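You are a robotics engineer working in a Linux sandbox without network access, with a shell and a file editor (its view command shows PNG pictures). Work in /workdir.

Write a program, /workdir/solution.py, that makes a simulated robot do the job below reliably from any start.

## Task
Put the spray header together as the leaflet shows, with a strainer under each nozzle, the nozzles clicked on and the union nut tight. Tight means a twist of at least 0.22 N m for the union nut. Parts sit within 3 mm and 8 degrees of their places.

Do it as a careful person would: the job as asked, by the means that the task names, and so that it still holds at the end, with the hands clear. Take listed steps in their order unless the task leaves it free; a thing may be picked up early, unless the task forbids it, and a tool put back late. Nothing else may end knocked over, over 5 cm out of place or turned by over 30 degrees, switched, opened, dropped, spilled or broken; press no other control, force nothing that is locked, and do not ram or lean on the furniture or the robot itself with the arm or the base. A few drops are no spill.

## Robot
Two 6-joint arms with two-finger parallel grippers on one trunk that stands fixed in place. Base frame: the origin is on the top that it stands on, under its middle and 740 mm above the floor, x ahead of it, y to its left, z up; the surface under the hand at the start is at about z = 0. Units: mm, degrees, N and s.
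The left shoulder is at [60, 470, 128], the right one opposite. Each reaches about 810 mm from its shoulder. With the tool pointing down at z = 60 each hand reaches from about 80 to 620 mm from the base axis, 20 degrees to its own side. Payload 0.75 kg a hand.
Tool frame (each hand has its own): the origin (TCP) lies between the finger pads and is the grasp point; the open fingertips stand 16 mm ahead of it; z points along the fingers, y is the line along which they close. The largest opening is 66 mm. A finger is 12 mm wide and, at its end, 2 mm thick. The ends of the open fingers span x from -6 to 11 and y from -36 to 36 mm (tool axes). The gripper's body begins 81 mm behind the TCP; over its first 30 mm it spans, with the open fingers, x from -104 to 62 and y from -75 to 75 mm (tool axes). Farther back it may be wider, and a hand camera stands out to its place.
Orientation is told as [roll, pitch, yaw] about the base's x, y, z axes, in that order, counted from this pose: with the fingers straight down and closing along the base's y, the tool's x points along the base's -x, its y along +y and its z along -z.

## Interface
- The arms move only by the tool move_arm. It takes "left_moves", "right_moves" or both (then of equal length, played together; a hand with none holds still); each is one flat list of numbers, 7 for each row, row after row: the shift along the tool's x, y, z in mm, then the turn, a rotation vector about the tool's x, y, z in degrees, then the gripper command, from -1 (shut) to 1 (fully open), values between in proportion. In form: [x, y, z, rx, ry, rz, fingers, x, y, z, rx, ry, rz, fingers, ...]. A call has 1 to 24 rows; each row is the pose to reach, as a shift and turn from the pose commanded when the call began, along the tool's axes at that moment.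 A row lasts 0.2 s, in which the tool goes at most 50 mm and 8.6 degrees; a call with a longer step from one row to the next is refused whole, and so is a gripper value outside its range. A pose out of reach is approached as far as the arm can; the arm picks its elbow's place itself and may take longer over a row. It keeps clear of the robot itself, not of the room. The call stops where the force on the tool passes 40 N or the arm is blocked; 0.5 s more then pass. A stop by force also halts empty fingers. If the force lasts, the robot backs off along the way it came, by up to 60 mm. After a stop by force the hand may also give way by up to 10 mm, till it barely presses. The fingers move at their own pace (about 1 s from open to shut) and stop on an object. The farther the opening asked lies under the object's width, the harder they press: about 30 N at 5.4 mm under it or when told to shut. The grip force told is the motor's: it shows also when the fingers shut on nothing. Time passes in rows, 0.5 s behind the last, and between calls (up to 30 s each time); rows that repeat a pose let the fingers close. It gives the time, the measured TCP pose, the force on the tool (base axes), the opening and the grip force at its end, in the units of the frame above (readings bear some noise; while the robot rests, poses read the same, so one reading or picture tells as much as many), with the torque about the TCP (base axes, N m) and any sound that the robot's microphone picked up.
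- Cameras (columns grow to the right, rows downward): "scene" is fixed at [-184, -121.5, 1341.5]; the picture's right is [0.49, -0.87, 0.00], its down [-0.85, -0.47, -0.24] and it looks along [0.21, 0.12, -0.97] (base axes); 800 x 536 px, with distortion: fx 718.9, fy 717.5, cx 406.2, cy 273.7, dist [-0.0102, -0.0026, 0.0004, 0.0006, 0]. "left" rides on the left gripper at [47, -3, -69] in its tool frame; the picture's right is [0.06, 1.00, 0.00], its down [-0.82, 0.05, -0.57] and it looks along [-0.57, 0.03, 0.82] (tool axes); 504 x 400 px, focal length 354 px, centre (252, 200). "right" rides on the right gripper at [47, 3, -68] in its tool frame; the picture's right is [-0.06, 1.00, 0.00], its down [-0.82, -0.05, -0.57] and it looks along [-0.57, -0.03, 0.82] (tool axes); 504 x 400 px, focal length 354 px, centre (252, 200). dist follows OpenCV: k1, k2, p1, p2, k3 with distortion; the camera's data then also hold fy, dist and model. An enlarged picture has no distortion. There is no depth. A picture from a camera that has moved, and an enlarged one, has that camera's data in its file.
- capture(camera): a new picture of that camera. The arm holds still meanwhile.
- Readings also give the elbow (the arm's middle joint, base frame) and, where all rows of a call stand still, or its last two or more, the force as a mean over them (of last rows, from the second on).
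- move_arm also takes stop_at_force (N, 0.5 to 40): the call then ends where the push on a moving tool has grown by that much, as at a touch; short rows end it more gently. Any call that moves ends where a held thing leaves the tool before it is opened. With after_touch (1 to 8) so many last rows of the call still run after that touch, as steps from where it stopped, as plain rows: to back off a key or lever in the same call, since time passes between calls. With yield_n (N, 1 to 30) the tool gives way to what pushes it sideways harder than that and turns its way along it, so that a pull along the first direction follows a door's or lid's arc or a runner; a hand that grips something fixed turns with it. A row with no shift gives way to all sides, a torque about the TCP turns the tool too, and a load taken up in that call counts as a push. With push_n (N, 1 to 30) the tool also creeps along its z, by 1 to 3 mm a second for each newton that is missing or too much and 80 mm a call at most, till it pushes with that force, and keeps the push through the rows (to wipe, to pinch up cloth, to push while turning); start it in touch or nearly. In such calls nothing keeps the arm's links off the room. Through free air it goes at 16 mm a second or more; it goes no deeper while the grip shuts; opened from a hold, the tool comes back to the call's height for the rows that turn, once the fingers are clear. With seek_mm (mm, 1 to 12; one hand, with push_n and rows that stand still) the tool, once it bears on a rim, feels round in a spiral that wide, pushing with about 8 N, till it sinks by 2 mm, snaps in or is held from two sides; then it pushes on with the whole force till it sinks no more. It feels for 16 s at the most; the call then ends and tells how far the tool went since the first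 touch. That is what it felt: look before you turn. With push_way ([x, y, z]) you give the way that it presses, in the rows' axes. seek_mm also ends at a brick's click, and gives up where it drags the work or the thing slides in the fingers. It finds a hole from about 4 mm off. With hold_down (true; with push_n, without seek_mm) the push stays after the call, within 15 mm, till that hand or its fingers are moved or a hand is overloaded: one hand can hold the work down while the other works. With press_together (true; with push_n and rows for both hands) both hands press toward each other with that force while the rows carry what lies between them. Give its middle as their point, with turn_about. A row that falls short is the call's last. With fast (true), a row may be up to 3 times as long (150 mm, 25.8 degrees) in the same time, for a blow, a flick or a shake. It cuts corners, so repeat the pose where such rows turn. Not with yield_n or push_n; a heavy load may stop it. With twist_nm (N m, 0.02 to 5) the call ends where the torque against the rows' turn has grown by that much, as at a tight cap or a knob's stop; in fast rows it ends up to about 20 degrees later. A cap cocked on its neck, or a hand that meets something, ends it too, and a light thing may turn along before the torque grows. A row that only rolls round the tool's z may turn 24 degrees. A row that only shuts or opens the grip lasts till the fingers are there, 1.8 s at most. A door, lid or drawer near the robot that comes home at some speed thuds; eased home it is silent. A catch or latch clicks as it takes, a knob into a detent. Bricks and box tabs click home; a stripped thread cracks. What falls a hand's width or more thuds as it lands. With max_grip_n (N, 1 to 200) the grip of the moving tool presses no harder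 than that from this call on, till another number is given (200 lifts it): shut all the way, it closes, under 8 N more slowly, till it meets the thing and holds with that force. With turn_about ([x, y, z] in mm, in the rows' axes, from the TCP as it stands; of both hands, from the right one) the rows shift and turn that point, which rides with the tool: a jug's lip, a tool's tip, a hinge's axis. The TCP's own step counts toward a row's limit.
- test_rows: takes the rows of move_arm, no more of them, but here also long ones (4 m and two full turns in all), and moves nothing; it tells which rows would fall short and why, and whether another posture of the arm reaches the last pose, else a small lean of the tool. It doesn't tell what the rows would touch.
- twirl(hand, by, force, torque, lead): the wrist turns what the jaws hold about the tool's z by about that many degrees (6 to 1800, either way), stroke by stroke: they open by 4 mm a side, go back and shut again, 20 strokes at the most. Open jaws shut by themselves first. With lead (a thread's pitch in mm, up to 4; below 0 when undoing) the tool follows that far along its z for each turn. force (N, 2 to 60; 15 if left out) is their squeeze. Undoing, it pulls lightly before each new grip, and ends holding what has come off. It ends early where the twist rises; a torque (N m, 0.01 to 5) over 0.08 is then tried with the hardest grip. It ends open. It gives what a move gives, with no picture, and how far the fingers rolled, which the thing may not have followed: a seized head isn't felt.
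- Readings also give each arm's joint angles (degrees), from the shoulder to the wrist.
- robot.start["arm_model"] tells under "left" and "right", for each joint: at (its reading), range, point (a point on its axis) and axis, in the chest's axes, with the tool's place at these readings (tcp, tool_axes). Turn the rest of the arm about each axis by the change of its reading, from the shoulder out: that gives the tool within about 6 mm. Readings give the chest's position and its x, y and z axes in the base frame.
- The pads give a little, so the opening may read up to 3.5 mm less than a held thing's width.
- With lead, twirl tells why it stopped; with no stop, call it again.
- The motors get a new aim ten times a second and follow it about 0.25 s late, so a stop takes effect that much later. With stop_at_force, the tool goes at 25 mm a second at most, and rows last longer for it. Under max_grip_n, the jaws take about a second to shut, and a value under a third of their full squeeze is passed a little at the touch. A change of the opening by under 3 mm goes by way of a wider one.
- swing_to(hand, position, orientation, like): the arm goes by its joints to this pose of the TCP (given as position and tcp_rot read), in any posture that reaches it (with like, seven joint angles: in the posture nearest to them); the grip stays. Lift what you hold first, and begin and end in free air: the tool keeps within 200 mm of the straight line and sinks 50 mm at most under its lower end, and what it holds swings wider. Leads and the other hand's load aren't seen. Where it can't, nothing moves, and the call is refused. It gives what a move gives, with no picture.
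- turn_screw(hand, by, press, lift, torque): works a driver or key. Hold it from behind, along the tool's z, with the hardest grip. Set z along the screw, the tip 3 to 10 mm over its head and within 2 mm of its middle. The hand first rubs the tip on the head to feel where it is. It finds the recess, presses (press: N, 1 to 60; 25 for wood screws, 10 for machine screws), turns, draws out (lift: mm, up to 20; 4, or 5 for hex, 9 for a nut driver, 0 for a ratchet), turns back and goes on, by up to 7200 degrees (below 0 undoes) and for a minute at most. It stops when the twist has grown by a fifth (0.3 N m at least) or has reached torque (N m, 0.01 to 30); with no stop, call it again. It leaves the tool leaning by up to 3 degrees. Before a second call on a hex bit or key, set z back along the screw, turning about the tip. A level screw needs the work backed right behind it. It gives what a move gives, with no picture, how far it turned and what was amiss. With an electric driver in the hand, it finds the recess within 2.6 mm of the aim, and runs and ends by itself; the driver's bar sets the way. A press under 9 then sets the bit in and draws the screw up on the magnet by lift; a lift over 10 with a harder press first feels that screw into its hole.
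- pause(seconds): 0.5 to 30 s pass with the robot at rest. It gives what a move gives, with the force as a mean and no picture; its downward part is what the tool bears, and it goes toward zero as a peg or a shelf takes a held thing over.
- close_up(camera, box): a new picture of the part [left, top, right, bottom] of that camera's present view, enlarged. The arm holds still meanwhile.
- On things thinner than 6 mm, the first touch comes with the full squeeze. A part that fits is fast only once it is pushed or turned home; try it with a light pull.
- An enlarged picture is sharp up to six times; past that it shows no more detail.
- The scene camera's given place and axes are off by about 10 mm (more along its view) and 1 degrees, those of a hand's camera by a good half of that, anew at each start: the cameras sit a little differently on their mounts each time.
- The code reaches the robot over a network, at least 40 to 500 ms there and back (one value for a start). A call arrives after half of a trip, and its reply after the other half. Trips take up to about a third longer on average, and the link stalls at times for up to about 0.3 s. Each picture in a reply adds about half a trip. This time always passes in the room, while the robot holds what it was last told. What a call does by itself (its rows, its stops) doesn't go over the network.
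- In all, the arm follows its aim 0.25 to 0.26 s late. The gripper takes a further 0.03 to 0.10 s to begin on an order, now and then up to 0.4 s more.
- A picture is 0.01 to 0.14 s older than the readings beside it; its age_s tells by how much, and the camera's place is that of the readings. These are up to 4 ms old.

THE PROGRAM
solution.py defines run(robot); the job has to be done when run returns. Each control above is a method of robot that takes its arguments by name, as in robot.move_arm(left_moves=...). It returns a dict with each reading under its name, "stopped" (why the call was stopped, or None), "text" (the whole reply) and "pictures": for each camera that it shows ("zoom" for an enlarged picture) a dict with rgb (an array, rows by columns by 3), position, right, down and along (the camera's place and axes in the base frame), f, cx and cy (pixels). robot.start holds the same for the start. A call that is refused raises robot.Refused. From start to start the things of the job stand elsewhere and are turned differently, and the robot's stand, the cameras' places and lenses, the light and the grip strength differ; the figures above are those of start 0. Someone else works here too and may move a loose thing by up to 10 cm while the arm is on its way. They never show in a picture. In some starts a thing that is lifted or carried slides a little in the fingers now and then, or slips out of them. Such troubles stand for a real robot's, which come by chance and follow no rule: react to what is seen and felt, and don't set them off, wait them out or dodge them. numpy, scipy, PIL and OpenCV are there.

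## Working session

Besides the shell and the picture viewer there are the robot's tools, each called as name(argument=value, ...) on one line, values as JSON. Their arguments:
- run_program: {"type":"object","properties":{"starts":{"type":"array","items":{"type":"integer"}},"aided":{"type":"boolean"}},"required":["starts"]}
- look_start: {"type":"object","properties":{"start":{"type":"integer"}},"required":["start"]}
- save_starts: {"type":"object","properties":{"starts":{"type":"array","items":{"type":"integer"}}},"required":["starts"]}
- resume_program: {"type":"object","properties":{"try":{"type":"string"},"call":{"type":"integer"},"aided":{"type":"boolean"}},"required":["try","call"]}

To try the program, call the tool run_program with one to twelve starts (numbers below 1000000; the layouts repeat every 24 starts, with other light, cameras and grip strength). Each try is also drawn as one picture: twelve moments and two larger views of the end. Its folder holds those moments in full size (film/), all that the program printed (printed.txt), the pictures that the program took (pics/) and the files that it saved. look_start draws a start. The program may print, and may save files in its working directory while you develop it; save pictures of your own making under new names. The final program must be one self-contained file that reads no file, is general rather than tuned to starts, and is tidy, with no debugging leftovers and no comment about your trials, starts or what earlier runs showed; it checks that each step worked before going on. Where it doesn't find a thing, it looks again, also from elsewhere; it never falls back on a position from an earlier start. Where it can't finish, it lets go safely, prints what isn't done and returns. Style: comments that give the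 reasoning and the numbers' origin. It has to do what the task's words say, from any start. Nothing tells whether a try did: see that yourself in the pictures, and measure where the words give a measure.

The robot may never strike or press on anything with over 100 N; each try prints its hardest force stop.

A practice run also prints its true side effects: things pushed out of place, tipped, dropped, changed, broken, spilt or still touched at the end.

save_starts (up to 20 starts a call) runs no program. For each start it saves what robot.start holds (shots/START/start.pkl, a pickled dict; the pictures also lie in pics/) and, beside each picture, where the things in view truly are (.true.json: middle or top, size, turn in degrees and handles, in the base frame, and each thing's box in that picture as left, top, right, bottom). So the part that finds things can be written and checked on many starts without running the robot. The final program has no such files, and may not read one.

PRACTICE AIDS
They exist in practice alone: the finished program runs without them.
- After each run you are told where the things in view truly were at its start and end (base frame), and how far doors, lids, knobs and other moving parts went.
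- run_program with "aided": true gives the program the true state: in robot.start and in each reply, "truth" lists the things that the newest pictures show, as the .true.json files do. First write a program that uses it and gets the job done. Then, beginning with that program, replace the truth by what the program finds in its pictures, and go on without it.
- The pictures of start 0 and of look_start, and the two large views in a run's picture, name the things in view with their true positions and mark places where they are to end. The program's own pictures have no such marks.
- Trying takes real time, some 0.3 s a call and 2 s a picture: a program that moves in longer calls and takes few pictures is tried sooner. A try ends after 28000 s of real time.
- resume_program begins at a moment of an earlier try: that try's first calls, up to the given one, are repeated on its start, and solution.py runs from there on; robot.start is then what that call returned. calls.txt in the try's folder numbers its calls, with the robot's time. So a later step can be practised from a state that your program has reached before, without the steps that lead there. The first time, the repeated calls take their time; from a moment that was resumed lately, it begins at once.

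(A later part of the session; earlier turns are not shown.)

```bash
cd /workdir; cat src/a_base.py src/b_view.py src/c_cal.py
```

```text
"""Puts the spray header together as its leaflet shows.

The leaflet's order: flow restrictor, washer, hose tail and union nut (screwed tight) on the inlet; a strainer in
each of the eight ports; blue nozzles on the inner ports, red ones on the outer.

The parts fit within a millimetre or two, while the arms are off their readings by some millimetres and degrees. So:
1. Each arm looks at the header from all round. Its ports serve as a gauge for the joints' and cameras' errors.
2. The loose parts are found by matching their outlines to the edges in the hands' pictures.
3. Each part is looked at again before it is gripped, and so are its place and its seat in the fingers before it
   is lowered. It is felt home, let go and looked at once more. One that no arm can take all the way is handed on
   by way of the table, and one that has fallen over is stood up first.
4. After any trouble, and at the end, the hands are emptied and the header and the table are looked over anew.

Units are mm, degrees and N, in the base frame; the table is at z = 0.
"""

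from itertools import product

import cv2
import numpy as np
from scipy.optimize import least_squares, lsq_linear
from scipy.spatial.transform import Rotation

UP = np.array([0.0, 0.0, 1.0])
DOWN = np.diag([-1.0, 1.0, -1.0])       # the tool's axes at roll = pitch = yaw = 0
JOINTS = [0, 1, 3, 4, 5, 6]             # the third of the seven readings is no real joint
TIP = np.array([3.5, -0.5, 16.0])       # middle between the fingers' ends, in tool axes


class Trouble(Exception):
    """A step did not go as it should."""


def unit(v):
    return v / np.linalg.norm(v, axis=-1, keepdims=True)


def flat(v):
    """The level part of a vector."""
    return np.array([v[0], v[1], 0.0])


def at(p, z):
    return np.array([p[0], p[1], z], float)


def span(a, b):
    """Distance on the table."""
    return float(np.hypot(a[0] - b[0], a[1] - b[1]))


def lifted(pose, height):
    return pose + np.r_[0, 0, height, 0, 0, 0]


def heading(angle):
    return np.array([np.cos(np.radians(angle)), np.sin(np.radians(angle)), 0.0])


def turn(v):
    """Rotation matrix of a rotation vector in degrees."""
    return cv2.Rodrigues(np.radians(np.asarray(v, float)))[0]


def rotvec(R):
    return Rotation.from_matrix(R).as_rotvec(degrees=True)


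def axes(angles):
    """The tool's axes at [roll, pitch, yaw]; roll and pitch ride with the yaw."""
    return Rotation.from_euler("xyz", angles, degrees=True).as_matrix() @ DOWN


def picture_axes(picture):
    return Rotation.from_matrix(np.c_[picture["right"], picture["down"], picture["along"]]).as_matrix()


class Arm:
    """One arm. A pose is six numbers: the true place of TIP, then roll, pitch and yaw."""

    def __init__(self, robot, hand):
        start = robot.start
        model = start["arm_model"][hand]
        chest = np.array(start["chest position"])
        self.robot, self.hand = robot, hand
        self.side = 1 if hand == "left" else -1
        self.zero = np.array(model["at"])[JOINTS]
        self.limits = np.array(model["range"])[JOINTS]
        self.pivots = np.array(model["point"])[JOINTS] + chest
        self.spindles = unit(np.array(model["axis"])[JOINTS])
        self.skews = np.array([np.cross(np.eye(3), a) for a in self.spindles])
        self.tcp = np.array(model["tcp"]) + chest
        self.tool = Rotation.from_matrix(np.array(model["tool_axes"]).T).as_matrix()
        self.shoulder = self.pivots[1]
        self.errors = np.zeros(24)      # see ERROR_SPREAD
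        self.opening = 66.0
        self.grip = None                # how it holds a part, if it holds one
        self.snapped = False            # whether a snap has been heard since this was cleared
        self.berth = 10.0               # mm that it keeps off the limit round its base: rows from afar are that rough
        self.q = self.zero
        self.take(start)
        self.pull = np.zeros(6)
        picture = start["pictures"][hand]
        p, R = self.chain(self.q)[:2]
        self.mount = R.T @ (picture["position"] - p), R.T @ picture_axes(picture)

    # Kinematics

    def chain(self, q):
        """TCP, tool axes and each joint's line for joint angles q (one set or many)."""
        a = np.radians(q - self.zero)[..., None, None]
        steps = np.eye(3) + np.sin(a) * self.skews + (1 - np.cos(a)) * (self.skews @ self.skews)
        R, t, lines = np.eye(3), np.zeros(3), []
        for i, pivot in enumerate(self.pivots):
            point = R @ pivot + t
            lines.append((point, R @ self.spindles[i]))
            R = R @ steps[..., i, :, :]
            t = point - R @ pivot
        return R @ self.tcp + t, R @ self.tool, lines

    def real(self, q, errors=None):
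        """The angles that the links truly stand at when the motors read q."""
        e = self.errors if errors is None else errors
        return q + e[:6] + e[6:12] * np.sin(np.radians(q)) + e[12:18] * np.cos(np.radians(q))

    def frame(self, q, true=True):
        """Place, axes and Jacobian (per degree): of the true TIP, or of the TCP as it is read."""
        p, R, lines = self.chain(self.real(q) if true else q)
        if true:
            p = p + R @ TIP
        points, spindles = np.array(lines).transpose(1, 0, 2)
        return p, R, np.vstack([np.radians(np.cross(spindles, p - points)).T, spindles.T])

    def solve(self, p, R, q, true=True):
        """Joint readings for a pose, by Newton's method from q; None out of reach."""
        for _ in range(30):
            p1, R1, J = self.frame(q, true)
            step = np.linalg.solve(J, np.r_[p - p1, rotvec(R @ R1.T)])
            q = q + step * min(1, 20 / max(abs(step).max(), 1e-9))
            if abs(step).max() < 0.01:
                return q
        return None

    def camera(self, q, errors=None):
        """True place and axes of the hand's camera."""
        e = self.errors if errors is None else errors
        p, R, _ = self.chain(self.real(q, e))
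        return p + R @ (self.mount[0] + e[18:21]), R @ self.mount[1] @ turn(e[21:24])

    def bearing(self, p):
        return np.degrees(np.arctan2(p[1] - self.shoulder[1], p[0] - self.shoulder[0]))

    def stretch(self, pose):
        """Distance from shoulder to wrist in a pose; upper arm and forearm add up to 606 mm."""
        return np.linalg.norm(pose[:3] - axes(pose[3:]) @ (TIP + [0, 0, 200]) - self.shoulder)

    def posture(self, pose):
        """Joint readings for a pose, with the elbow up; None out of reach."""
        base = -self.side * self.bearing(pose)
        return self.solve(pose[:3], axes(pose[3:]), np.array([base, 0, 90, 0, 90, base + self.side * pose[5]]))

    def reaches(self, pose, limit=594):
        """Whether a pose lies within the arm's length and 3 degrees inside its joints' ranges."""
        q = self.posture(pose) if self.stretch(pose) <= limit else None
        return q is not None and (q > self.limits[:, 0] + 3).all() and (q < self.limits[:, 1] - 3).all()

    def clears(self, poses):
        """Whether the robot's own check lets the hand through these poses close to its base, with some berth."""
        track = [self.posture(pose - np.r_[self.berth * heading(self.bearing(pose)), 0, 0, 0]) for pose in poses]
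        if any(q is None for q in track):
            return False
        commands = np.vstack([np.linspace(self.q + self.pull, track[0], 8, endpoint=False), track])
        return "short" not in self.robot.test_rows(**self.rows(commands))["text"]

    def pose(self):
        """The present pose. The yaw is counted through the wrist's roll, so it does not wrap."""
        p, R, _ = self.frame(self.q)
        angles = Rotation.from_matrix(R @ DOWN).as_euler("xyz", degrees=True)
        angles[2] += 360 * np.round((self.side * (self.q[5] - self.q[0]) - angles[2]) / 360)
        return np.r_[p, angles]

    def take(self, reply):
        """Keeps a reply's readings. The TCP is read more finely than the joints, so they come from it."""
        read = {key[len(self.hand) + 1:]: value for key, value in reply.items() if key.startswith(self.hand)}
        rough = np.array(read["joint angles"])[JOINTS]
        fine = self.solve(np.array(read["position"]), axes(read["tcp_rot"]), rough, true=False)
        self.q = rough if fine is None else fine
        self.width, self.reply = read["gripper_width"], reply
        self.snapped |= "snap" in reply.get("text", "")
        self.push, self.twist = read["wrist_force"][2], read["moment"][2]       # upward, and about the upright

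    def holds(self):
        """Whether the part that was gripped is still between the fingers."""
        return self.grip is not None and self.width > self.grip.kind.width - 5

    # Motion

    def play(self, q):
        """Degrees by which each joint trails its command while it moves (friction over stiffness).

        The shoulder's share grows with the weight it bears, that is with the reach.
        """
        reach = span(self.chain(q)[0], self.shoulder)
        return np.array([0.13, 0.15 + 0.0013 * reach, 0.1 + 0.0008 * reach, 0.1, 0.35, 0.24])

    def lead(self, track):
        """Commands that take the joints along a track: each is kept ahead by its play."""
        pull, last = self.pull, self.q
        commands = [last + pull]
        for q in track:
            # A joint that has hardly anywhere to go is not pulled through all its play: it would jump.
            room = 4 * abs(q - last)
            pull = pull + np.clip(np.sign(q - last) * self.play(q) - pull, -room, room)
            last = q
            (p0, R0, _), (p1, R1, _) = self.chain(commands[-1]), self.chain(q + pull)
            if np.linalg.norm(p1 - p0) > 49 or np.linalg.norm(rotvec(R0.T @ R1)) > 8.4:     # a row's limits
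                commands.append((commands[-1] + q + pull) / 2)
            commands.append(q + pull)
        return np.array(commands)

    def rows(self, commands):
        """The arguments of a move from the first of these joint commands through the others."""
        p, R, _ = self.chain(commands)
        rows = np.c_[(p[1:] - p[0]) @ R[0], rotvec(R[0].T @ R[1:]), np.full(len(p) - 1, self.opening / 33 - 1)]
        return {self.hand + "_moves": rows.ravel().tolist()}

    def order(self, **arguments):
        """One call of move_arm; gives the reason if it was stopped."""
        try:
            self.take(self.robot.move_arm(**arguments))
        except self.robot.Refused as refusal:
            raise Trouble(f"a move of the {self.hand} hand was refused: {refusal}") from refusal
        if self.reply["stopped"]:
            self.pull = np.zeros(6)     # a stop sets the command to where the arm is
        return self.reply["stopped"]

    def drive(self, track, opening=None, **options):
        """Follows a list of joint angles, with the jaws told to this opening."""
        if opening is not None:
            self.opening = opening
        commands = self.lead(track)
        for i in range(0, len(commands) - 1, 21):       # 21 rows stay under half a turn
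            before, batch = self.q, commands[i:i + 22]
            if stopped := self.order(**self.rows(batch), **options):
                raise Trouble(f"the {self.hand} hand was stopped: {stopped}")
            play, pull = self.play(self.q), batch[-1] - self.q
            # A joint that has followed its pull stands near the edge of its play. Each stop scatters by half a
            # millimetre, so the sum is only drawn part of the way toward that.
            followed = (self.q - before) * np.sign(pull) > 0.1
            limit = play * (1 + 0.3 * followed)
            self.pull = np.clip(pull + 0.4 * followed * (np.sign(pull) * play - pull), -limit, limit)
            if "robot's body" in self.reply["text"]:
                # The base bulges, so that from here even straight up may be refused; outward is not.
                self.berth += 3
                self.send([[*(15 * heading(self.bearing(self.pose())) @ axes(self.pose()[3:])), 0, 0, 0]])
                raise Trouble(f"the {self.hand} hand came too close to the robot")
            if self.grip and not self.holds():
                raise Trouble(f"the {self.grip.kind.name} is no longer in the {self.hand} hand")

    def track(self, poses, speed=36.0):
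        """Joint angles along straight lines through the poses, `speed` mm a row, easing into the last."""
        here, q, track = self.pose(), self.q, []
        for k, pose in enumerate(poses):
            way = np.asarray(pose, float) - here
            if k < len(poses) - 1 and abs(way).max() < 1:
                continue
            count = max(1, int(np.ceil(max(np.linalg.norm(way[:3]) / speed, np.linalg.norm(way[3:]) / 7))))
            shares = list(np.arange(1, count + 1) / count)
            if k == len(poses) - 1 and np.linalg.norm(way[:3]) > 14 * count:
                shares[-1:] = [1 - 0.3 / count, 1, 1]
            for share in shares:
                step = here + share * way
                q = self.solve(step[:3], axes(step[3:]), q)
                if q is None or (q < self.limits[:, 0]).any() or (q > self.limits[:, 1]).any():
                    raise Trouble(f"the {self.hand} hand cannot reach {np.round(step)}")
                track.append(q)
            here = here + way
        return track

    def move(self, *poses, speed=36.0, **options):
        self.drive(self.track(poses, speed), **options)

    def sink(self, pose):
        """One short step down to a pose, in which shoulder, elbow and wrist do not turn back.

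        A joint that turns back has to cross its play, which costs a millimetre or two. So a joint that
        is ahead waits, and the others make up for it; the height and the tilt matter least.
        """
        p, R, J = self.frame(self.q)
        way = np.sign(np.linalg.solve(J, -np.r_[UP, 0, 0, 0])) * [0, 1, 1, 0, 1, 0]
        weights = np.array([1, 1, 0.3, 0.5, 0.5, 0.3])
        miss = np.r_[pose[:3] - p, rotvec(axes(pose[3:]) @ R.T)]
        step = lsq_linear(J * weights[:, None], miss * weights, (np.where(way > 0, 0, -99), np.where(way < 0, 0, 99))).x
        self.drive([self.q + step * share for share in (0.33, 0.66, 1)])

    def descend(self, pose):
        """Comes down to a pose in ever shorter steps, each of which mends what the last one missed."""
        for _ in range(14):
            height = self.pose()[2] - pose[2]
            if height < 1.2:
                break
            left = height - max(3.0, 0.4 * height)
            stage = lifted(pose, left if left > 1.5 else 0)
            (self.move if height > 28 else self.sink)(stage)

    def settle(self, pose):
        """Comes down to a pose with open fingers, and mends a miss of over 2 mm to the side."""
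        self.descend(pose)
        for _ in range(3):
            if span(self.pose(), pose) > 2:
                self.move(pose)

    def press(self, home, force, step, enough=-7):
        """Steps down toward a pose, till something pushes back this hard, a snap is heard or the hand is low enough.
< truncated lines 315-541 >
...:
        """Points and tangents of the rims and sides that are seen from the eye, about 1.3 mm apart."""
        rise = (eye - foot) @ axis
        toward = unit(eye - foot - rise * axis + 1e-6)
        frame = np.array([toward, np.cross(axis, toward), axis])
        eye = frame @ (eye - foot)
        points, tangents = [], []
        for r, z in self.rims:
            a = np.linspace(0, 2 * np.pi, int(8 + 4 * r), endpoint=False)
            if z == self.soft:
                a = a[eye[0] * np.cos(a) < r]
            points.append(np.c_[r * np.cos(a), r * np.sin(a), np.full(len(a), z)])
            tangents.append(np.c_[-np.sin(a), np.cos(a), 0 * a])
        for (r0, z0), (r1, z1) in zip(self.outer, self.outer[1:]):
            cosine = (r0 + (r1 - r0) * (eye[2] - z0) / max(z1 - z0, 1e-6)) / eye[0]
            if z1 - z0 > 2.5 and z0 >= 0 and z1 <= self.rims[:, 1].max() and abs(cosine) < 0.9:
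                count = int((z1 - z0) * min(0.7, 1.5 * eye[0] / np.linalg.norm(eye)))       # fewer when seen end on
                share = (np.arange(count)[:, None] + 0.5) / max(count, 1)
                for sine in np.sqrt(1 - cosine ** 2) * np.array([-1, 1]):
                    low, high = (np.array([r * cosine, r * sine, z]) for r, z in ((r0, z0), (r1, z1)))
                    points.append(low + share * (high - low))
                    tangents.append(unit(high - low) + 0 * share)
        points, tangents = np.vstack(points), np.vstack(tangents)
        steps = np.array([0.7, 1.4, 2.2, 3.2, 4.5, 6, 8, 11, 14, 18, 23, 29, 36])[:, None, None]
        seen = ~self.solid(points + steps * unit(eye - points)).any(0)
        return foot + points[seen] @ frame, tangents[seen] @ frame


def candidates(view, z, radii, mask=None, probe=0):
    """Places at height z where a view shows circles of these radii, and how clearly.

    With a mask, the share of it on a circle of radius `probe` counts too.
    """
    scale, reach = 1.5, 1.1 * (view.eye[2] - z)
    corners = view.ground(SIZE * [[0, 0], [0, 1], [1, 0], [1, 1]], z)[:, :2]
    low, high = (np.clip(c, view.eye[:2] - reach, view.eye[:2] + reach) for c in (corners.min(0), corners.max(0)))
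    xy = np.stack(np.meshgrid(*(np.arange(a, b + 1, 1 / scale) for a, b in zip(low, high))), -1)
    uv = view.pixels(np.dstack([xy, np.full(xy.shape[:2], float(z))])).astype(np.float32)
    e = edge_field(cv2.remap(view.rgb, uv, None, cv2.INTER_CUBIC, borderMode=cv2.BORDER_REPLICATE))
    size = int(scale * (max(radii) + 2))
    x, y = np.meshgrid(*[np.arange(-size, size + 1) / scale] * 2)

    def circles(radii):
        weights = sum(np.exp(-(np.hypot(x, y) - r) ** 2) for r in radii)
        return weights / weights.sum()

    score = sum(cv2.filter2D(e[..., i] / (e[..., 2] + GRAIN / 2), -1, circles(radii) * wave(2 * np.arctan2(y, x)))
                for i, wave in enumerate((np.cos, np.sin)))
    if mask is not None:
        score *= cv2.filter2D(cv2.remap(mask, uv, None, cv2.INTER_LINEAR), -1, circles([probe]))
    peaks = (score == cv2.dilate(score, np.ones((17, 17)))) & (score > 0.2)
    order = np.argsort(-score[peaks])[:30]
    return xy[peaks][order], score[peaks][order]


# The header's sizes, measured in enlarged pictures. Mouths are counted from their top face.
PORT = Shape([(10, -12), (10, 0)], [(6.5, -1), (7.5, 0)], rims=[(6.5, -1), (7.5, 0), (9.7, 0)])
INLET = Shape([(16, -12), (16, 0)], [(8.5, -1), (9.5, 0)], rims=[(8.5, -1), (9.5, 0), (15.7, 0)])
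EMPTY_PORT = 36, (6.8, 9.7)     # height and radii of the circles that it shows from above
MOUTHS = np.array([[a, b, 36] for a in (-118, -62, 62, 118) for b in (-42, 42)] + [[0, 0, 40]], float)


def mouths(header):
    """The eight ports and the inlet of a header that lies at (x, y, yaw)."""
    return MOUTHS @ turn([0, 0, header[2]]).T + at(header, 0)


def spot_header(view, guess=None, tops=(EMPTY_PORT,)):
    """The header's (x, y, yaw) in a view, and which port shows at which pixel; None if it is not there.

    The arm may still be off by degrees, so the pattern of ports may come out 8 % too large or small.
    """
    found, scores = (np.concatenate(part) for part in zip(*(candidates(view, z, radii) for z, radii in tops)))
    found, scores = found[scores > 0.33], scores[scores > 0.33]
    found, ports = found @ [1, 1j], MOUTHS[:8, :2] @ [1, 1j]
    a, b = np.triu_indices(len(found), 1)
    i, j = np.nonzero(~np.eye(8, dtype=bool))
    twists = (found[a] - found[b])[:, None] / (ports[i] - ports[j])
    middles = found[a][:, None] - twists * ports[i]
    fits = abs(abs(twists) - 1) < 0.08
    if guess is not None:
        fits &= (abs(middles - complex(*guess[:2])) < 55) & (abs(np.angle(twists / np.exp(1j * np.radians(guess[2])))) < 0.25)
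    if not fits.any():
        return None
    twists, middles = twists[fits], middles[fits]
    gaps = abs((middles[:, None] + twists[:, None] * ports)[..., None] - found)
    best = (np.maximum(1 - (gaps.min(2) / 8) ** 2, 0) * scores[gaps.argmin(2)]).sum(1).argmax()
    hits = {k: found[gaps[best, k].argmin()] for k in range(8) if gaps[best, k].min() < 7}
    if len(hits) < (6 if guess is None else 5):
        return None
    header = np.array([middles[best].real, middles[best].imag, np.degrees(np.angle(twists[best]))])
    return header, {k: view.pixels(np.array([p.real, p.imag, 36])) for k, p in hits.items()}


def spot_fingers(views):
    """The pixels of both fingers' ends. In the median of many views only the fingers stay sharp."""
    view = views[0]
    grey = cv2.GaussianBlur(np.log(np.median([v.rgb for v in views], 0).mean(2).astype(np.float32) + 20), (0, 0), 0.7)
    ends = []
    for side in (-1, 1):
        corners = view.pixels(view.from_tool(finger_outline(view.width, side, 0.8)))
        share = np.linspace(0.1, 0.9, 12)[:, None]
        points = np.vstack([corners[k] + share * (corners[k + 1] - corners[k]) for k in (0, 2, 3)])
        outward = np.repeat(unit(np.diff(corners, axis=0))[[0, 2, 3], ::-1] * [-side, side], 12, 0)
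        shift = np.zeros(2)
        for half, step, gap in ((60, 1.5, 2.5), (2, 0.1, 0.8)):
            shifts = shift + grid(half, step)[:, :2]
            uv = points + shifts[:, None]
            contrast = np.tanh(sample(grey, uv + gap * outward) - sample(grey, uv - gap * outward))
            shift = shifts[contrast.mean(1).argmax()]
        ends.append(corners[2:4].mean(0) + shift)
    return np.array(ends)


# How far each unknown of an arm may be off: the joints' zeros, a share that changes with the
# angle (sine, cosine), and the camera's place and turn on its mount. Degrees and mm.
ERROR_SPREAD = np.repeat([3.0, 0.5, 0.5, 5.0, 0.7], [6, 6, 6, 3, 3])


def fit_arms(arms, header, sightings, fingers):
    """Fits both arms' errors and the header's place to sightings (view, {mouth: pixel}) and finger ends."""
    tables = []
    for arm in arms:
        rows = [(view, k, uv) for view, seen in sightings if view.arm is arm for k, uv in seen.items()]
        tables.append((np.array([v.q for v, _, _ in rows]), [k for _, k, _ in rows],
                       np.array([(uv - v.mid) / v.f for v, _, uv in rows])))

    def misses(x):
        """Distances in mm between the rays and the things they should meet."""
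        out = []
        for arm, errors, (q, which, rays) in zip(arms, x[3:].reshape(2, -1) * ERROR_SPREAD, tables):
            if which:
                eye, R = arm.camera(q, errors)
                v = np.einsum("ni,nij->nj", mouths(x[:3])[which] - eye, R)
                out.append(v[:, :2] - rays * v[:, 2:])
            if arm in fingers:
                view, ends = fingers[arm]
                v = TIP + np.outer([-1, 1], [0, view.width / 2, 0]) - arm.mount[0] - errors[18:21]
                v = v @ arm.mount[1] @ turn(errors[21:24])
                out.append(5 * (v[:, :2] - (ends - view.mid) / view.f * v[:, 2:]))     # weighs as many views
        return np.concatenate(out).ravel()

    def costs(x, scale):
        m = misses(x) / scale
        return np.r_[np.sign(m) * np.sqrt(np.log1p(m * m)) * scale / 0.3, x[3:]]

    x = np.r_[header, *(arm.errors / ERROR_SPREAD for arm in arms)]
    for scale in (20, 3, 0.6):       # outliers count less and less
        x = least_squares(costs, x, args=(scale,), max_nfev=8).x
    for arm, errors in zip(arms, x[3:].reshape(2, -1) * ERROR_SPREAD):
        arm.errors = errors
    for view, _ in sightings:
        view.update()
    return x[:3], misses(x)


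# Getting about

ALOFT = 125     # at this height of the fingers, what they hold clears the fitted hose tail (91 mm)


def aim(arm, point, distance, angles, off=19):
    """The pose from which the camera sees a point at this distance, `off` degrees off the tool's z.

    At 19 degrees the point lies just above the fingers in the picture.
    """
    middle = arm.bearing(point)
    angles = np.r_[angles[:2], np.clip(angles[2], middle - 155, middle + 155)]      # the wrist rolls 175 either way
    ahead = np.array([47, 0, -69]) + distance * (turn([0, -off, 0]) @ UP) - TIP
    pose = np.r_[point - axes(angles) @ ahead, angles]
    while arm.stretch(pose) > 575:
        pose[:3] += 5 * unit(flat(arm.shoulder - pose[:3]))
    return pose


def climb(arm, pose):
    """Two poses on the way from a pose to the travelling height: straight up, then drawn in where the reach ends."""
    pose = np.array(pose, float)
    while pose[2] < ALOFT and arm.stretch(pose) < 597:
        pose[2] += 2
    top = np.r_[pose[:2], max(pose[2], ALOFT), pose[3:]]
    while arm.stretch(top) > 599:
        top[:3] += 2 * unit(flat(arm.shoulder - top[:3]))
    return pose, top


def in_the_open(arm, pose, z):
    """The nearest pose where the hand can turn freely: clear of the trunk, the leaflet and its own shoulder."""
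    x = max(np.clip(pose[0], 160, 300), arm.shoulder[0] + np.sqrt(max(230 ** 2 - (pose[1] - arm.shoulder[1]) ** 2, 0)))
    middle = arm.bearing((x, pose[1]))
    return climb(arm, [x, pose[1], z, 0, 0, np.clip(pose[5], middle - 165, middle + 165)])[1]


def travel(arm, goal, **options):
    """Takes the hand up, across the open middle of the table and down to a pose."""
    here = arm.pose()
    way = []
    if span(here, goal) > 30 or abs(here - goal)[3:].max() > 20:
        z = max(here[2], goal[2])
        way = [*climb(arm, here), in_the_open(arm, here, z), in_the_open(arm, goal, z), *climb(arm, goal)[::-1]]
    arm.move(*way, goal, **options)
    if np.linalg.norm((arm.pose() - goal)[:3]) > 20:
        raise Trouble(f"the {arm.hand} hand did not get to {np.round(goal[:3])}")


def withdraw(arm):
    """Parks the arm high up on its own side."""
    rest = np.array([290, 400 * arm.side, 220, 0, 0, 0], float)
    if np.linalg.norm((arm.pose() - rest)[:3]) > 20:
        travel(arm, rest)


def overlook(arms, arm, pose):
    """A view from a pose high over the table, between wide open fingers and with the other arm out of the way."""
    withdraw(arms[arm is arms[0]])
    travel(arm, pose, opening=66)
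    return arm.look()


def find_header(arms, tops=(EMPTY_PORT,)):
    """The header's rough place, and the view that shows it."""
    for x, y, yaw in ((210, 40, 0), (210, -80, 0), (230, 130, -30), (230, -130, 30), (290, 40, 0), (170, -40, 60),
                      (170, 40, -60), (290, -60, 0), (220, 200, -70), (220, -200, 70)):
        arm = arms[y < 0]
        view = overlook(arms, arm, aim(arm, np.array([x, y, 0]), 355, [0, 8, yaw]))
        spotted = spot_header(view, tops=tops)
        if spotted:
            return spotted[0], view
    raise Trouble("the header was not found")


# Calibration

def measure_mouths(view, header, half):
    """The pixels of the mouths that show well, within `half` mm of where they are expected."""
    near = {k: mouth for k, mouth in enumerate(mouths(header))
            if view.shows(mouth) and span(mouth, view.eye) < 1.1 * (view.eye[2] - mouth[2])}
    shapes, shift, seen = [PORT] * 8 + [INLET], np.zeros(3), {}
    if near and half > 5:       # far off: first one shift for them all
        outlines = [view.visible(shapes[k].outline(mouth, UP, view.eye)) for k, mouth in near.items()]
        shifts = grid(half, 1.0)
        shift, half = shifts[view.match([np.vstack(part)[::2] for part in zip(*outlines)], shifts).argmax()], 5
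    for k, mouth in near.items():
        place, match, share = view.locate(shapes[k], mouth + shift, half)
        if match > 0.45 and share > 0.9:
            seen[k] = view.pixels(place)
    return seen


# Views of the header for the left arm: distance, roll, pitch, yaw, shift along y. The right arm's are
# their mirror images. Each wrist joint swings widely, so that its error can be told from the others.
ROUND = [(310, 0, 8, 0, 0), (300, -12, 12, 30, 0), (240, 10, -5, 70, 0), (160, 0, 0, 100, 30), (170, -8, 8, 20, 60),
         (240, 14, -5, -10, 0), (160, 0, 0, -30, -30), (290, 0, 14, -70, 20), (160, 8, 0, -100, 80),
         (240, -12, -8, -140, 30), (170, 0, 0, -170, 60)]


def gauge(arms, header):
    """One round of each arm over the header; its place, or None where the views do not agree."""
    sightings, fingers = [], {}
    for arm, other in (arms, arms[::-1]):
        withdraw(other)
        views = []
        for distance, roll, pitch, yaw, shift in ROUND:
            point = np.array([header[0], header[1] + shift * arm.side, 36])
            arm.move(aim(arm, point, distance, [roll * arm.side, pitch, yaw * arm.side]))
            view = arm.look()
            views.append(view)
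            spotted = spot_header(view, header)
            sightings.append((view, spotted[1] if spotted else measure_mouths(view, header, 24)))
            if sightings[-1][1]:
                header, _ = fit_arms(arms, header, sightings, fingers)
            elif len(views) > 2 and not any(seen for _, seen in sightings[-3:]):
                return None
        fingers[arm] = views[0], spot_fingers(views)
    for half in (10, 3, 1.5):
        header, _ = fit_arms(arms, header, sightings, fingers)
        sightings = [(view, measure_mouths(view, header, half)) for view, _ in sightings]
    header, misses = fit_arms(arms, header, sightings, fingers)
    note("gauge", header, np.percentile(abs(misses), [50, 90, 99]), [len(s) for v, s in sightings])
    blank = sum(not seen for _, seen in sightings)
    return header if blank <= 3 and np.percentile(abs(misses), 90) < 1 else None


def calibrate(arms):
    """Finds how far the arms and their cameras truly stand from their readings, with the header as gauge.

    If the views disagree, the header has been moved meanwhile, and it all starts anew.
    """
    for _ in range(4):
        try:
            for arm in arms:
                arm.errors = np.zeros(24)
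                withdraw(arm)
            header = gauge(arms, find_header(arms)[0])
            if header is not None:
                return header
        except Trouble as trouble:
            print(f"Looking again, as {trouble}.")
    raise Trouble("the cameras could not be calibrated on the header")
```

```bash
cd /workdir; sed -n 310,400p src/a_base.py; sed -n 1,175p src/b_view.py
```

```text
            if span(self.pose(), pose) > 2:
                self.move(pose)

    def press(self, home, force, step, enough=-7):
        """Steps down toward a pose, till something pushes back this hard, a snap is heard or the hand is low enough.

        Says how high above that pose it then stands. The soft joints add some 2.5 N a mm.
        """
        free = self.push
        for _ in range(20):
            height = self.pose()[2] - home[2]
            if self.push - free > force or self.snapped or height < enough:
                break
            self.sink(lifted(home, height - step(height)))
        return self.pose()[2] - home[2]

    def touch(self, pose, start, enough):
        """Feels its way down to a pose at the table, from `start` mm over it; says how high over it that ended.

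        Then it eases off, as fingertips that bear on the table would scrape over it when the jaws move.
        """
        self.settle(lifted(pose, start))
        free, self.snapped = self.push, False
        height = self.press(pose, 7, lambda height: 2, enough)
        for _ in range(3):
            if self.push - free > 9:
                self.move(lifted(self.pose(), 1))
        return height

    def send(self, rows, **options):
        """Plays rows as they are, and gives the reason if they were stopped."""
        rows = [[*row, self.opening / 33 - 1] for row in rows]
        return self.order(**{self.hand + "_moves": np.ravel(rows).tolist()}, **options)

    def seek(self):
        """Feels round for the hole that the held part has just missed."""
        self.send([[0] * 6], push_n=5, seek_mm=3, push_way=(-axes(self.pose()[3:])[2]).tolist())

    def roll(self, angle, lead=0.0, **options):
        """Turns the wrist alone, going down by `lead` mm a turn; says whether a rising twist stopped it."""
        for part in np.diff(np.linspace(0, angle, int(abs(angle) // 151) + 2)):
            turns = np.linspace(0, part, int(abs(part) // 24) + 2)[1:]      # a row may roll 24 degrees
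            stopped = self.send([[0, 0, lead * a / 360, 0, 0, a] for a in turns], **options)
            if stopped and "torque" not in stopped:
                raise Trouble(f"the {self.hand} hand was stopped: {stopped}")
            if stopped:
                return True
        return False

    def jaws(self, opening, **options):
        self.drive([self.q], opening, **options)

    def look(self, box=None):
        """A picture from the hand's camera, or an enlarged part of it."""
        if box is None:
            picture = self.robot.capture(camera=self.hand)["pictures"][self.hand]
        else:
            picture = self.robot.close_up(camera=self.hand, box=box)["pictures"]["zoom"]
        view = View(self, picture)
        self.pull, self.q = self.pull + self.q - view.q, view.q      # the joints creep on after a move
        return view


# Seeing

def sample(image, uv):
    """The image's values at the pixels uv (any shape); zero outside."""
    points = np.asarray(uv, np.float32).reshape(-1, 2)
    padded = np.zeros((len(points) // 512 * 512 + 512, 2), np.float32)
    padded[:len(points)] = points
    values = cv2.remap(image, padded.reshape(-1, 512, 2), None, cv2.INTER_LINEAR)
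    return values.reshape(len(padded), -1)[:len(points)].reshape(np.shape(uv)[:-1] + image.shape[2:])


def edge_field(rgb):
    """Per pixel: edge strength times the cosine and sine of twice the edge's angle, and the strength.

    Doubling the angle makes it all one whether a rim shows light on dark or dark on light.
    """
    g = cv2.GaussianBlur(np.log(rgb.astype(np.float32) + 20), (0, 0), 0.7)
    gx, gy = cv2.Scharr(g, cv2.CV_32F, 1, 0) / 32, cv2.Scharr(g, cv2.CV_32F, 0, 1) / 32
    return np.dstack([(gx * gx - gy * gy).mean(2), (2 * gx * gy).mean(2), (gx * gx + gy * gy).mean(2)])


SIZE = np.array([504, 400])     # of the hands' pictures
GRAIN = 0.012 ** 2      # edge strength that the cameras' grain alone reaches


def grid(half, step, first=(1, 0, 0), second=(0, 1, 0)):
    """Shifts on a square grid in the plane of two directions."""
    a = np.arange(-round(half / step), round(half / step) + 1) * step
    return (a[:, None, None] * np.array(first, float) + a[None, :, None] * np.array(second, float)).reshape(-1, 3)


def finger_outline(width, side, length=1.0):
    """A finger's silhouette from the hand's camera, in tool axes: outer edge, end, inner edge."""
    corners = np.array([[5 + 2.3 * length, 1.5 + 8.7 * length, -15 * length], [5, 1.5, 0], [5, 0, 0], [-5, 0, 0],
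                        [-5 - 5.2 * length, 1.45 * length, -15 * length]])
    return TIP + (corners + [0, width / 2, 0]) * [1, side, 1]


class View:
    """A picture from a hand's camera, placed by the arm's calibration."""

    def __init__(self, arm, picture):
        self.arm, self.width, self.grip = arm, arm.width, arm.grip
        self.rgb, self.f = picture["rgb"], picture["f"]
        self.mid = np.array([picture["cx"], picture["cy"]]) - 0.5
        R = picture_axes(picture) @ arm.mount[1].T
        q = arm.solve(picture["position"] - R @ arm.mount[0], R, arm.q, true=False)
        self.q = arm.q if q is None else q
        self.edges, self.tints = edge_field(self.rgb), None
        self.update()

    def update(self):
        """Takes over the arm's latest calibration, and masks out the fingers and what they hold."""
        self.eye, self.R = self.arm.camera(self.q)
        self.tip, self.tool, _ = self.arm.frame(self.q)
        self.free = np.ones(self.rgb.shape[:2], np.float32)
        for side in (-1, 1):
            corners = self.pixels(self.from_tool(finger_outline(self.width - 1.5, side, 3.5) + [0.7, 0, 0.7]))
            below = [[corners[-1, 0], 9999], [side * 9999, 9999], [side * 9999, corners[0, 1]]]
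            cv2.fillPoly(self.free, [np.round(np.vstack([corners, below])).astype(np.int32)], 0)
        if self.grip:
            self.hide(self.grip.kind.shape, self.tip + self.tool @ self.grip.foot, self.tool @ self.grip.axis())
            self.free = cv2.erode(self.free, np.ones((7, 7)))

    def hide(self, shape, foot, axis):
        points, _ = shape.outline(foot, axis, self.eye)
        cv2.fillConvexPoly(self.free, cv2.convexHull(self.pixels(points).astype(np.int32)), 0)

    def from_tool(self, points):
        return self.tip + (points - TIP) @ self.tool.T

    def pixels(self, points):
        v = (points - self.eye) @ self.R
        return self.mid + self.f * v[..., :2] / np.maximum(v[..., 2:], 1e-3)

    def ground(self, uv, z):
        """Where the rays of the pixels uv meet the height z."""
        uv = np.asarray(uv, float)
        rays = np.concatenate([(uv - self.mid) / self.f, np.ones(uv.shape[:-1] + (1,))], -1) @ self.R.T
        return self.eye + rays * (z - self.eye[2]) / np.minimum(rays[..., 2:], -1e-3)

    def shows(self, points):
        return sample(self.free, self.pixels(points)) > 0.99

    def zoom(self, points):
        """An enlarged picture of what lies round these points; the arm must still stand where it stood."""
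        uv = self.pixels(points)
        middle = (uv.min(0) + uv.max(0)) / 2
        half = np.clip((np.ptp(uv, axis=0) / SIZE).max() * 0.6, 1 / 12, 1 / 2) * SIZE      # sharp up to six times
        middle = np.clip(middle, half, SIZE - half)
        return self.arm.look(np.ravel([middle - half, middle + half]).astype(int).tolist())

    def match(self, outline, shifts, sharp=False):
        """How well the picture's edges run along an outline (points, tangents) at each shift: -1 to 1.

        With sharp, strong edges count more, which makes the peak narrow.
        """
        points, tangents = outline
        tx, ty = unit(self.pixels(points + 0.1 * tangents) - self.pixels(points)).T.astype(np.float32)
        e = sample(self.edges, self.pixels(points + shifts[:, None]))
        along = (e[..., 0] * (ty * ty - tx * tx) - e[..., 1] * 2 * tx * ty) / (e[..., 2] + GRAIN)
        return (along * e[..., 2] ** 0.25 if sharp else along).mean(1)

    def visible(self, outline):
        keep = self.shows(outline[0])
        return outline[0][keep], outline[1][keep]

    def locate(self, shape, foot, half, axis=UP, plane=((1, 0, 0), (0, 1, 0))):
        """Best place of a shape within `half` mm of foot: its foot, the match and the share in view."""
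        coarse = max(0.3, 1.1 * np.linalg.norm(foot - self.eye) / self.f)      # about a pixel
        for size, step in ((half, coarse), (coarse * 1.5, coarse / 3), (coarse / 2, coarse / 10)):
            whole = shape.outline(foot, axis, self.eye)
            seen = self.visible(whole)
            if len(seen[0]) < 12:
                return foot, 0.0, 0.0
            shifts = grid(size, step, *plane)
            shift = shifts[self.match(seen, shifts, sharp=size != half).argmax()]
            foot = foot + shift
        return foot, float(self.match(seen, shift[None])[0]), len(seen[0]) / len(whole[0])

    def refine(self, shape, place, x, spread):
        """Draws a shape's outline onto the nearest edges, to a fraction of a pixel.

        place(x) gives its foot and axis; x starts close by, and is expected within `spread` of zero.
        """
        for reach in (0.8, 0.5, 0.3):
            foot, axis = place(x)
            points, tangents = shape.outline(foot, axis, self.eye)
            uv = self.pixels(points)
            normals = unit(self.pixels(points + 0.1 * tangents) - uv)[:, ::-1] * [1, -1]
            steps = np.linspace(-1, 1, 61) * max(1.2, reach * self.f / np.linalg.norm(foot - self.eye))
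            one, other = (sample(self.rgb.astype(np.float32), uv[:, None] + (steps[:, None] + gap) * normals[:, None])
                          for gap in (-0.8, 0.8))
            contrast = np.linalg.norm(one - other, axis=2)
            best = contrast.argmax(1)
            weights = 0.5 * np.tanh(contrast.max(1) / 25) * (best % 60 > 0)

            def costs(x):
                new_foot, new_axis = place(x)
                moved = new_foot + (points - foot) @ turn(np.degrees(np.cross(new_axis, axis)))
                m = 2 * (((self.pixels(moved) - uv) * normals).sum(1) - steps[best])
                return np.r_[weights * np.sign(m) * np.sqrt(np.log1p(m * m)), x / spread]

            x = least_squares(costs, x, max_nfev=10).x
        return x


class Shape:
    """A turned part: outer and inner radius over the height, as lists of (radius, height).

    rims: the corners that show as edges. soft: a rounded one, which shows only against the background.
    """

    def __init__(self, outer, inner=((0, 0),), rims=None, soft=None):
        self.outer, self.inner, self.soft = np.array(outer, float), np.array(inner, float), soft
        self.radius, self.height = self.outer.max(0)
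        self.rims = np.array(rims if rims else [rim for rim in (*outer, *inner) if rim[0]], float)

    def above(self, z):
        """What sticks out of a hole this deep."""
        outer = [(np.interp(z, *self.outer.T[::-1]), z), *self.outer[self.outer[:, 1] > z]]
        return Shape(outer, self.inner, list(self.rims[self.rims[:, 1] > z]))

    def solid(self, points):
        r, z = np.hypot(points[..., 0], points[..., 1]), points[..., 2]
        outer, inner = (np.interp(z, *profile.T[::-1]) for profile in (self.outer, self.inner))
        return (z > self.outer[0, 1] + 0.2) & (z < self.height - 0.2) & (r < outer - 0.2) & (r > inner + 0.2 * np.sign(inner))

    def outline(self, foot, axis, eye):
        """Points and tangents of the rims and sides that are seen from the eye, about 1.3 mm apart."""
        rise = (eye - foot) @ axis
        toward = unit(eye - foot - rise * axis + 1e-6)
        frame = np.array([toward, np.cross(axis, toward), axis])
```

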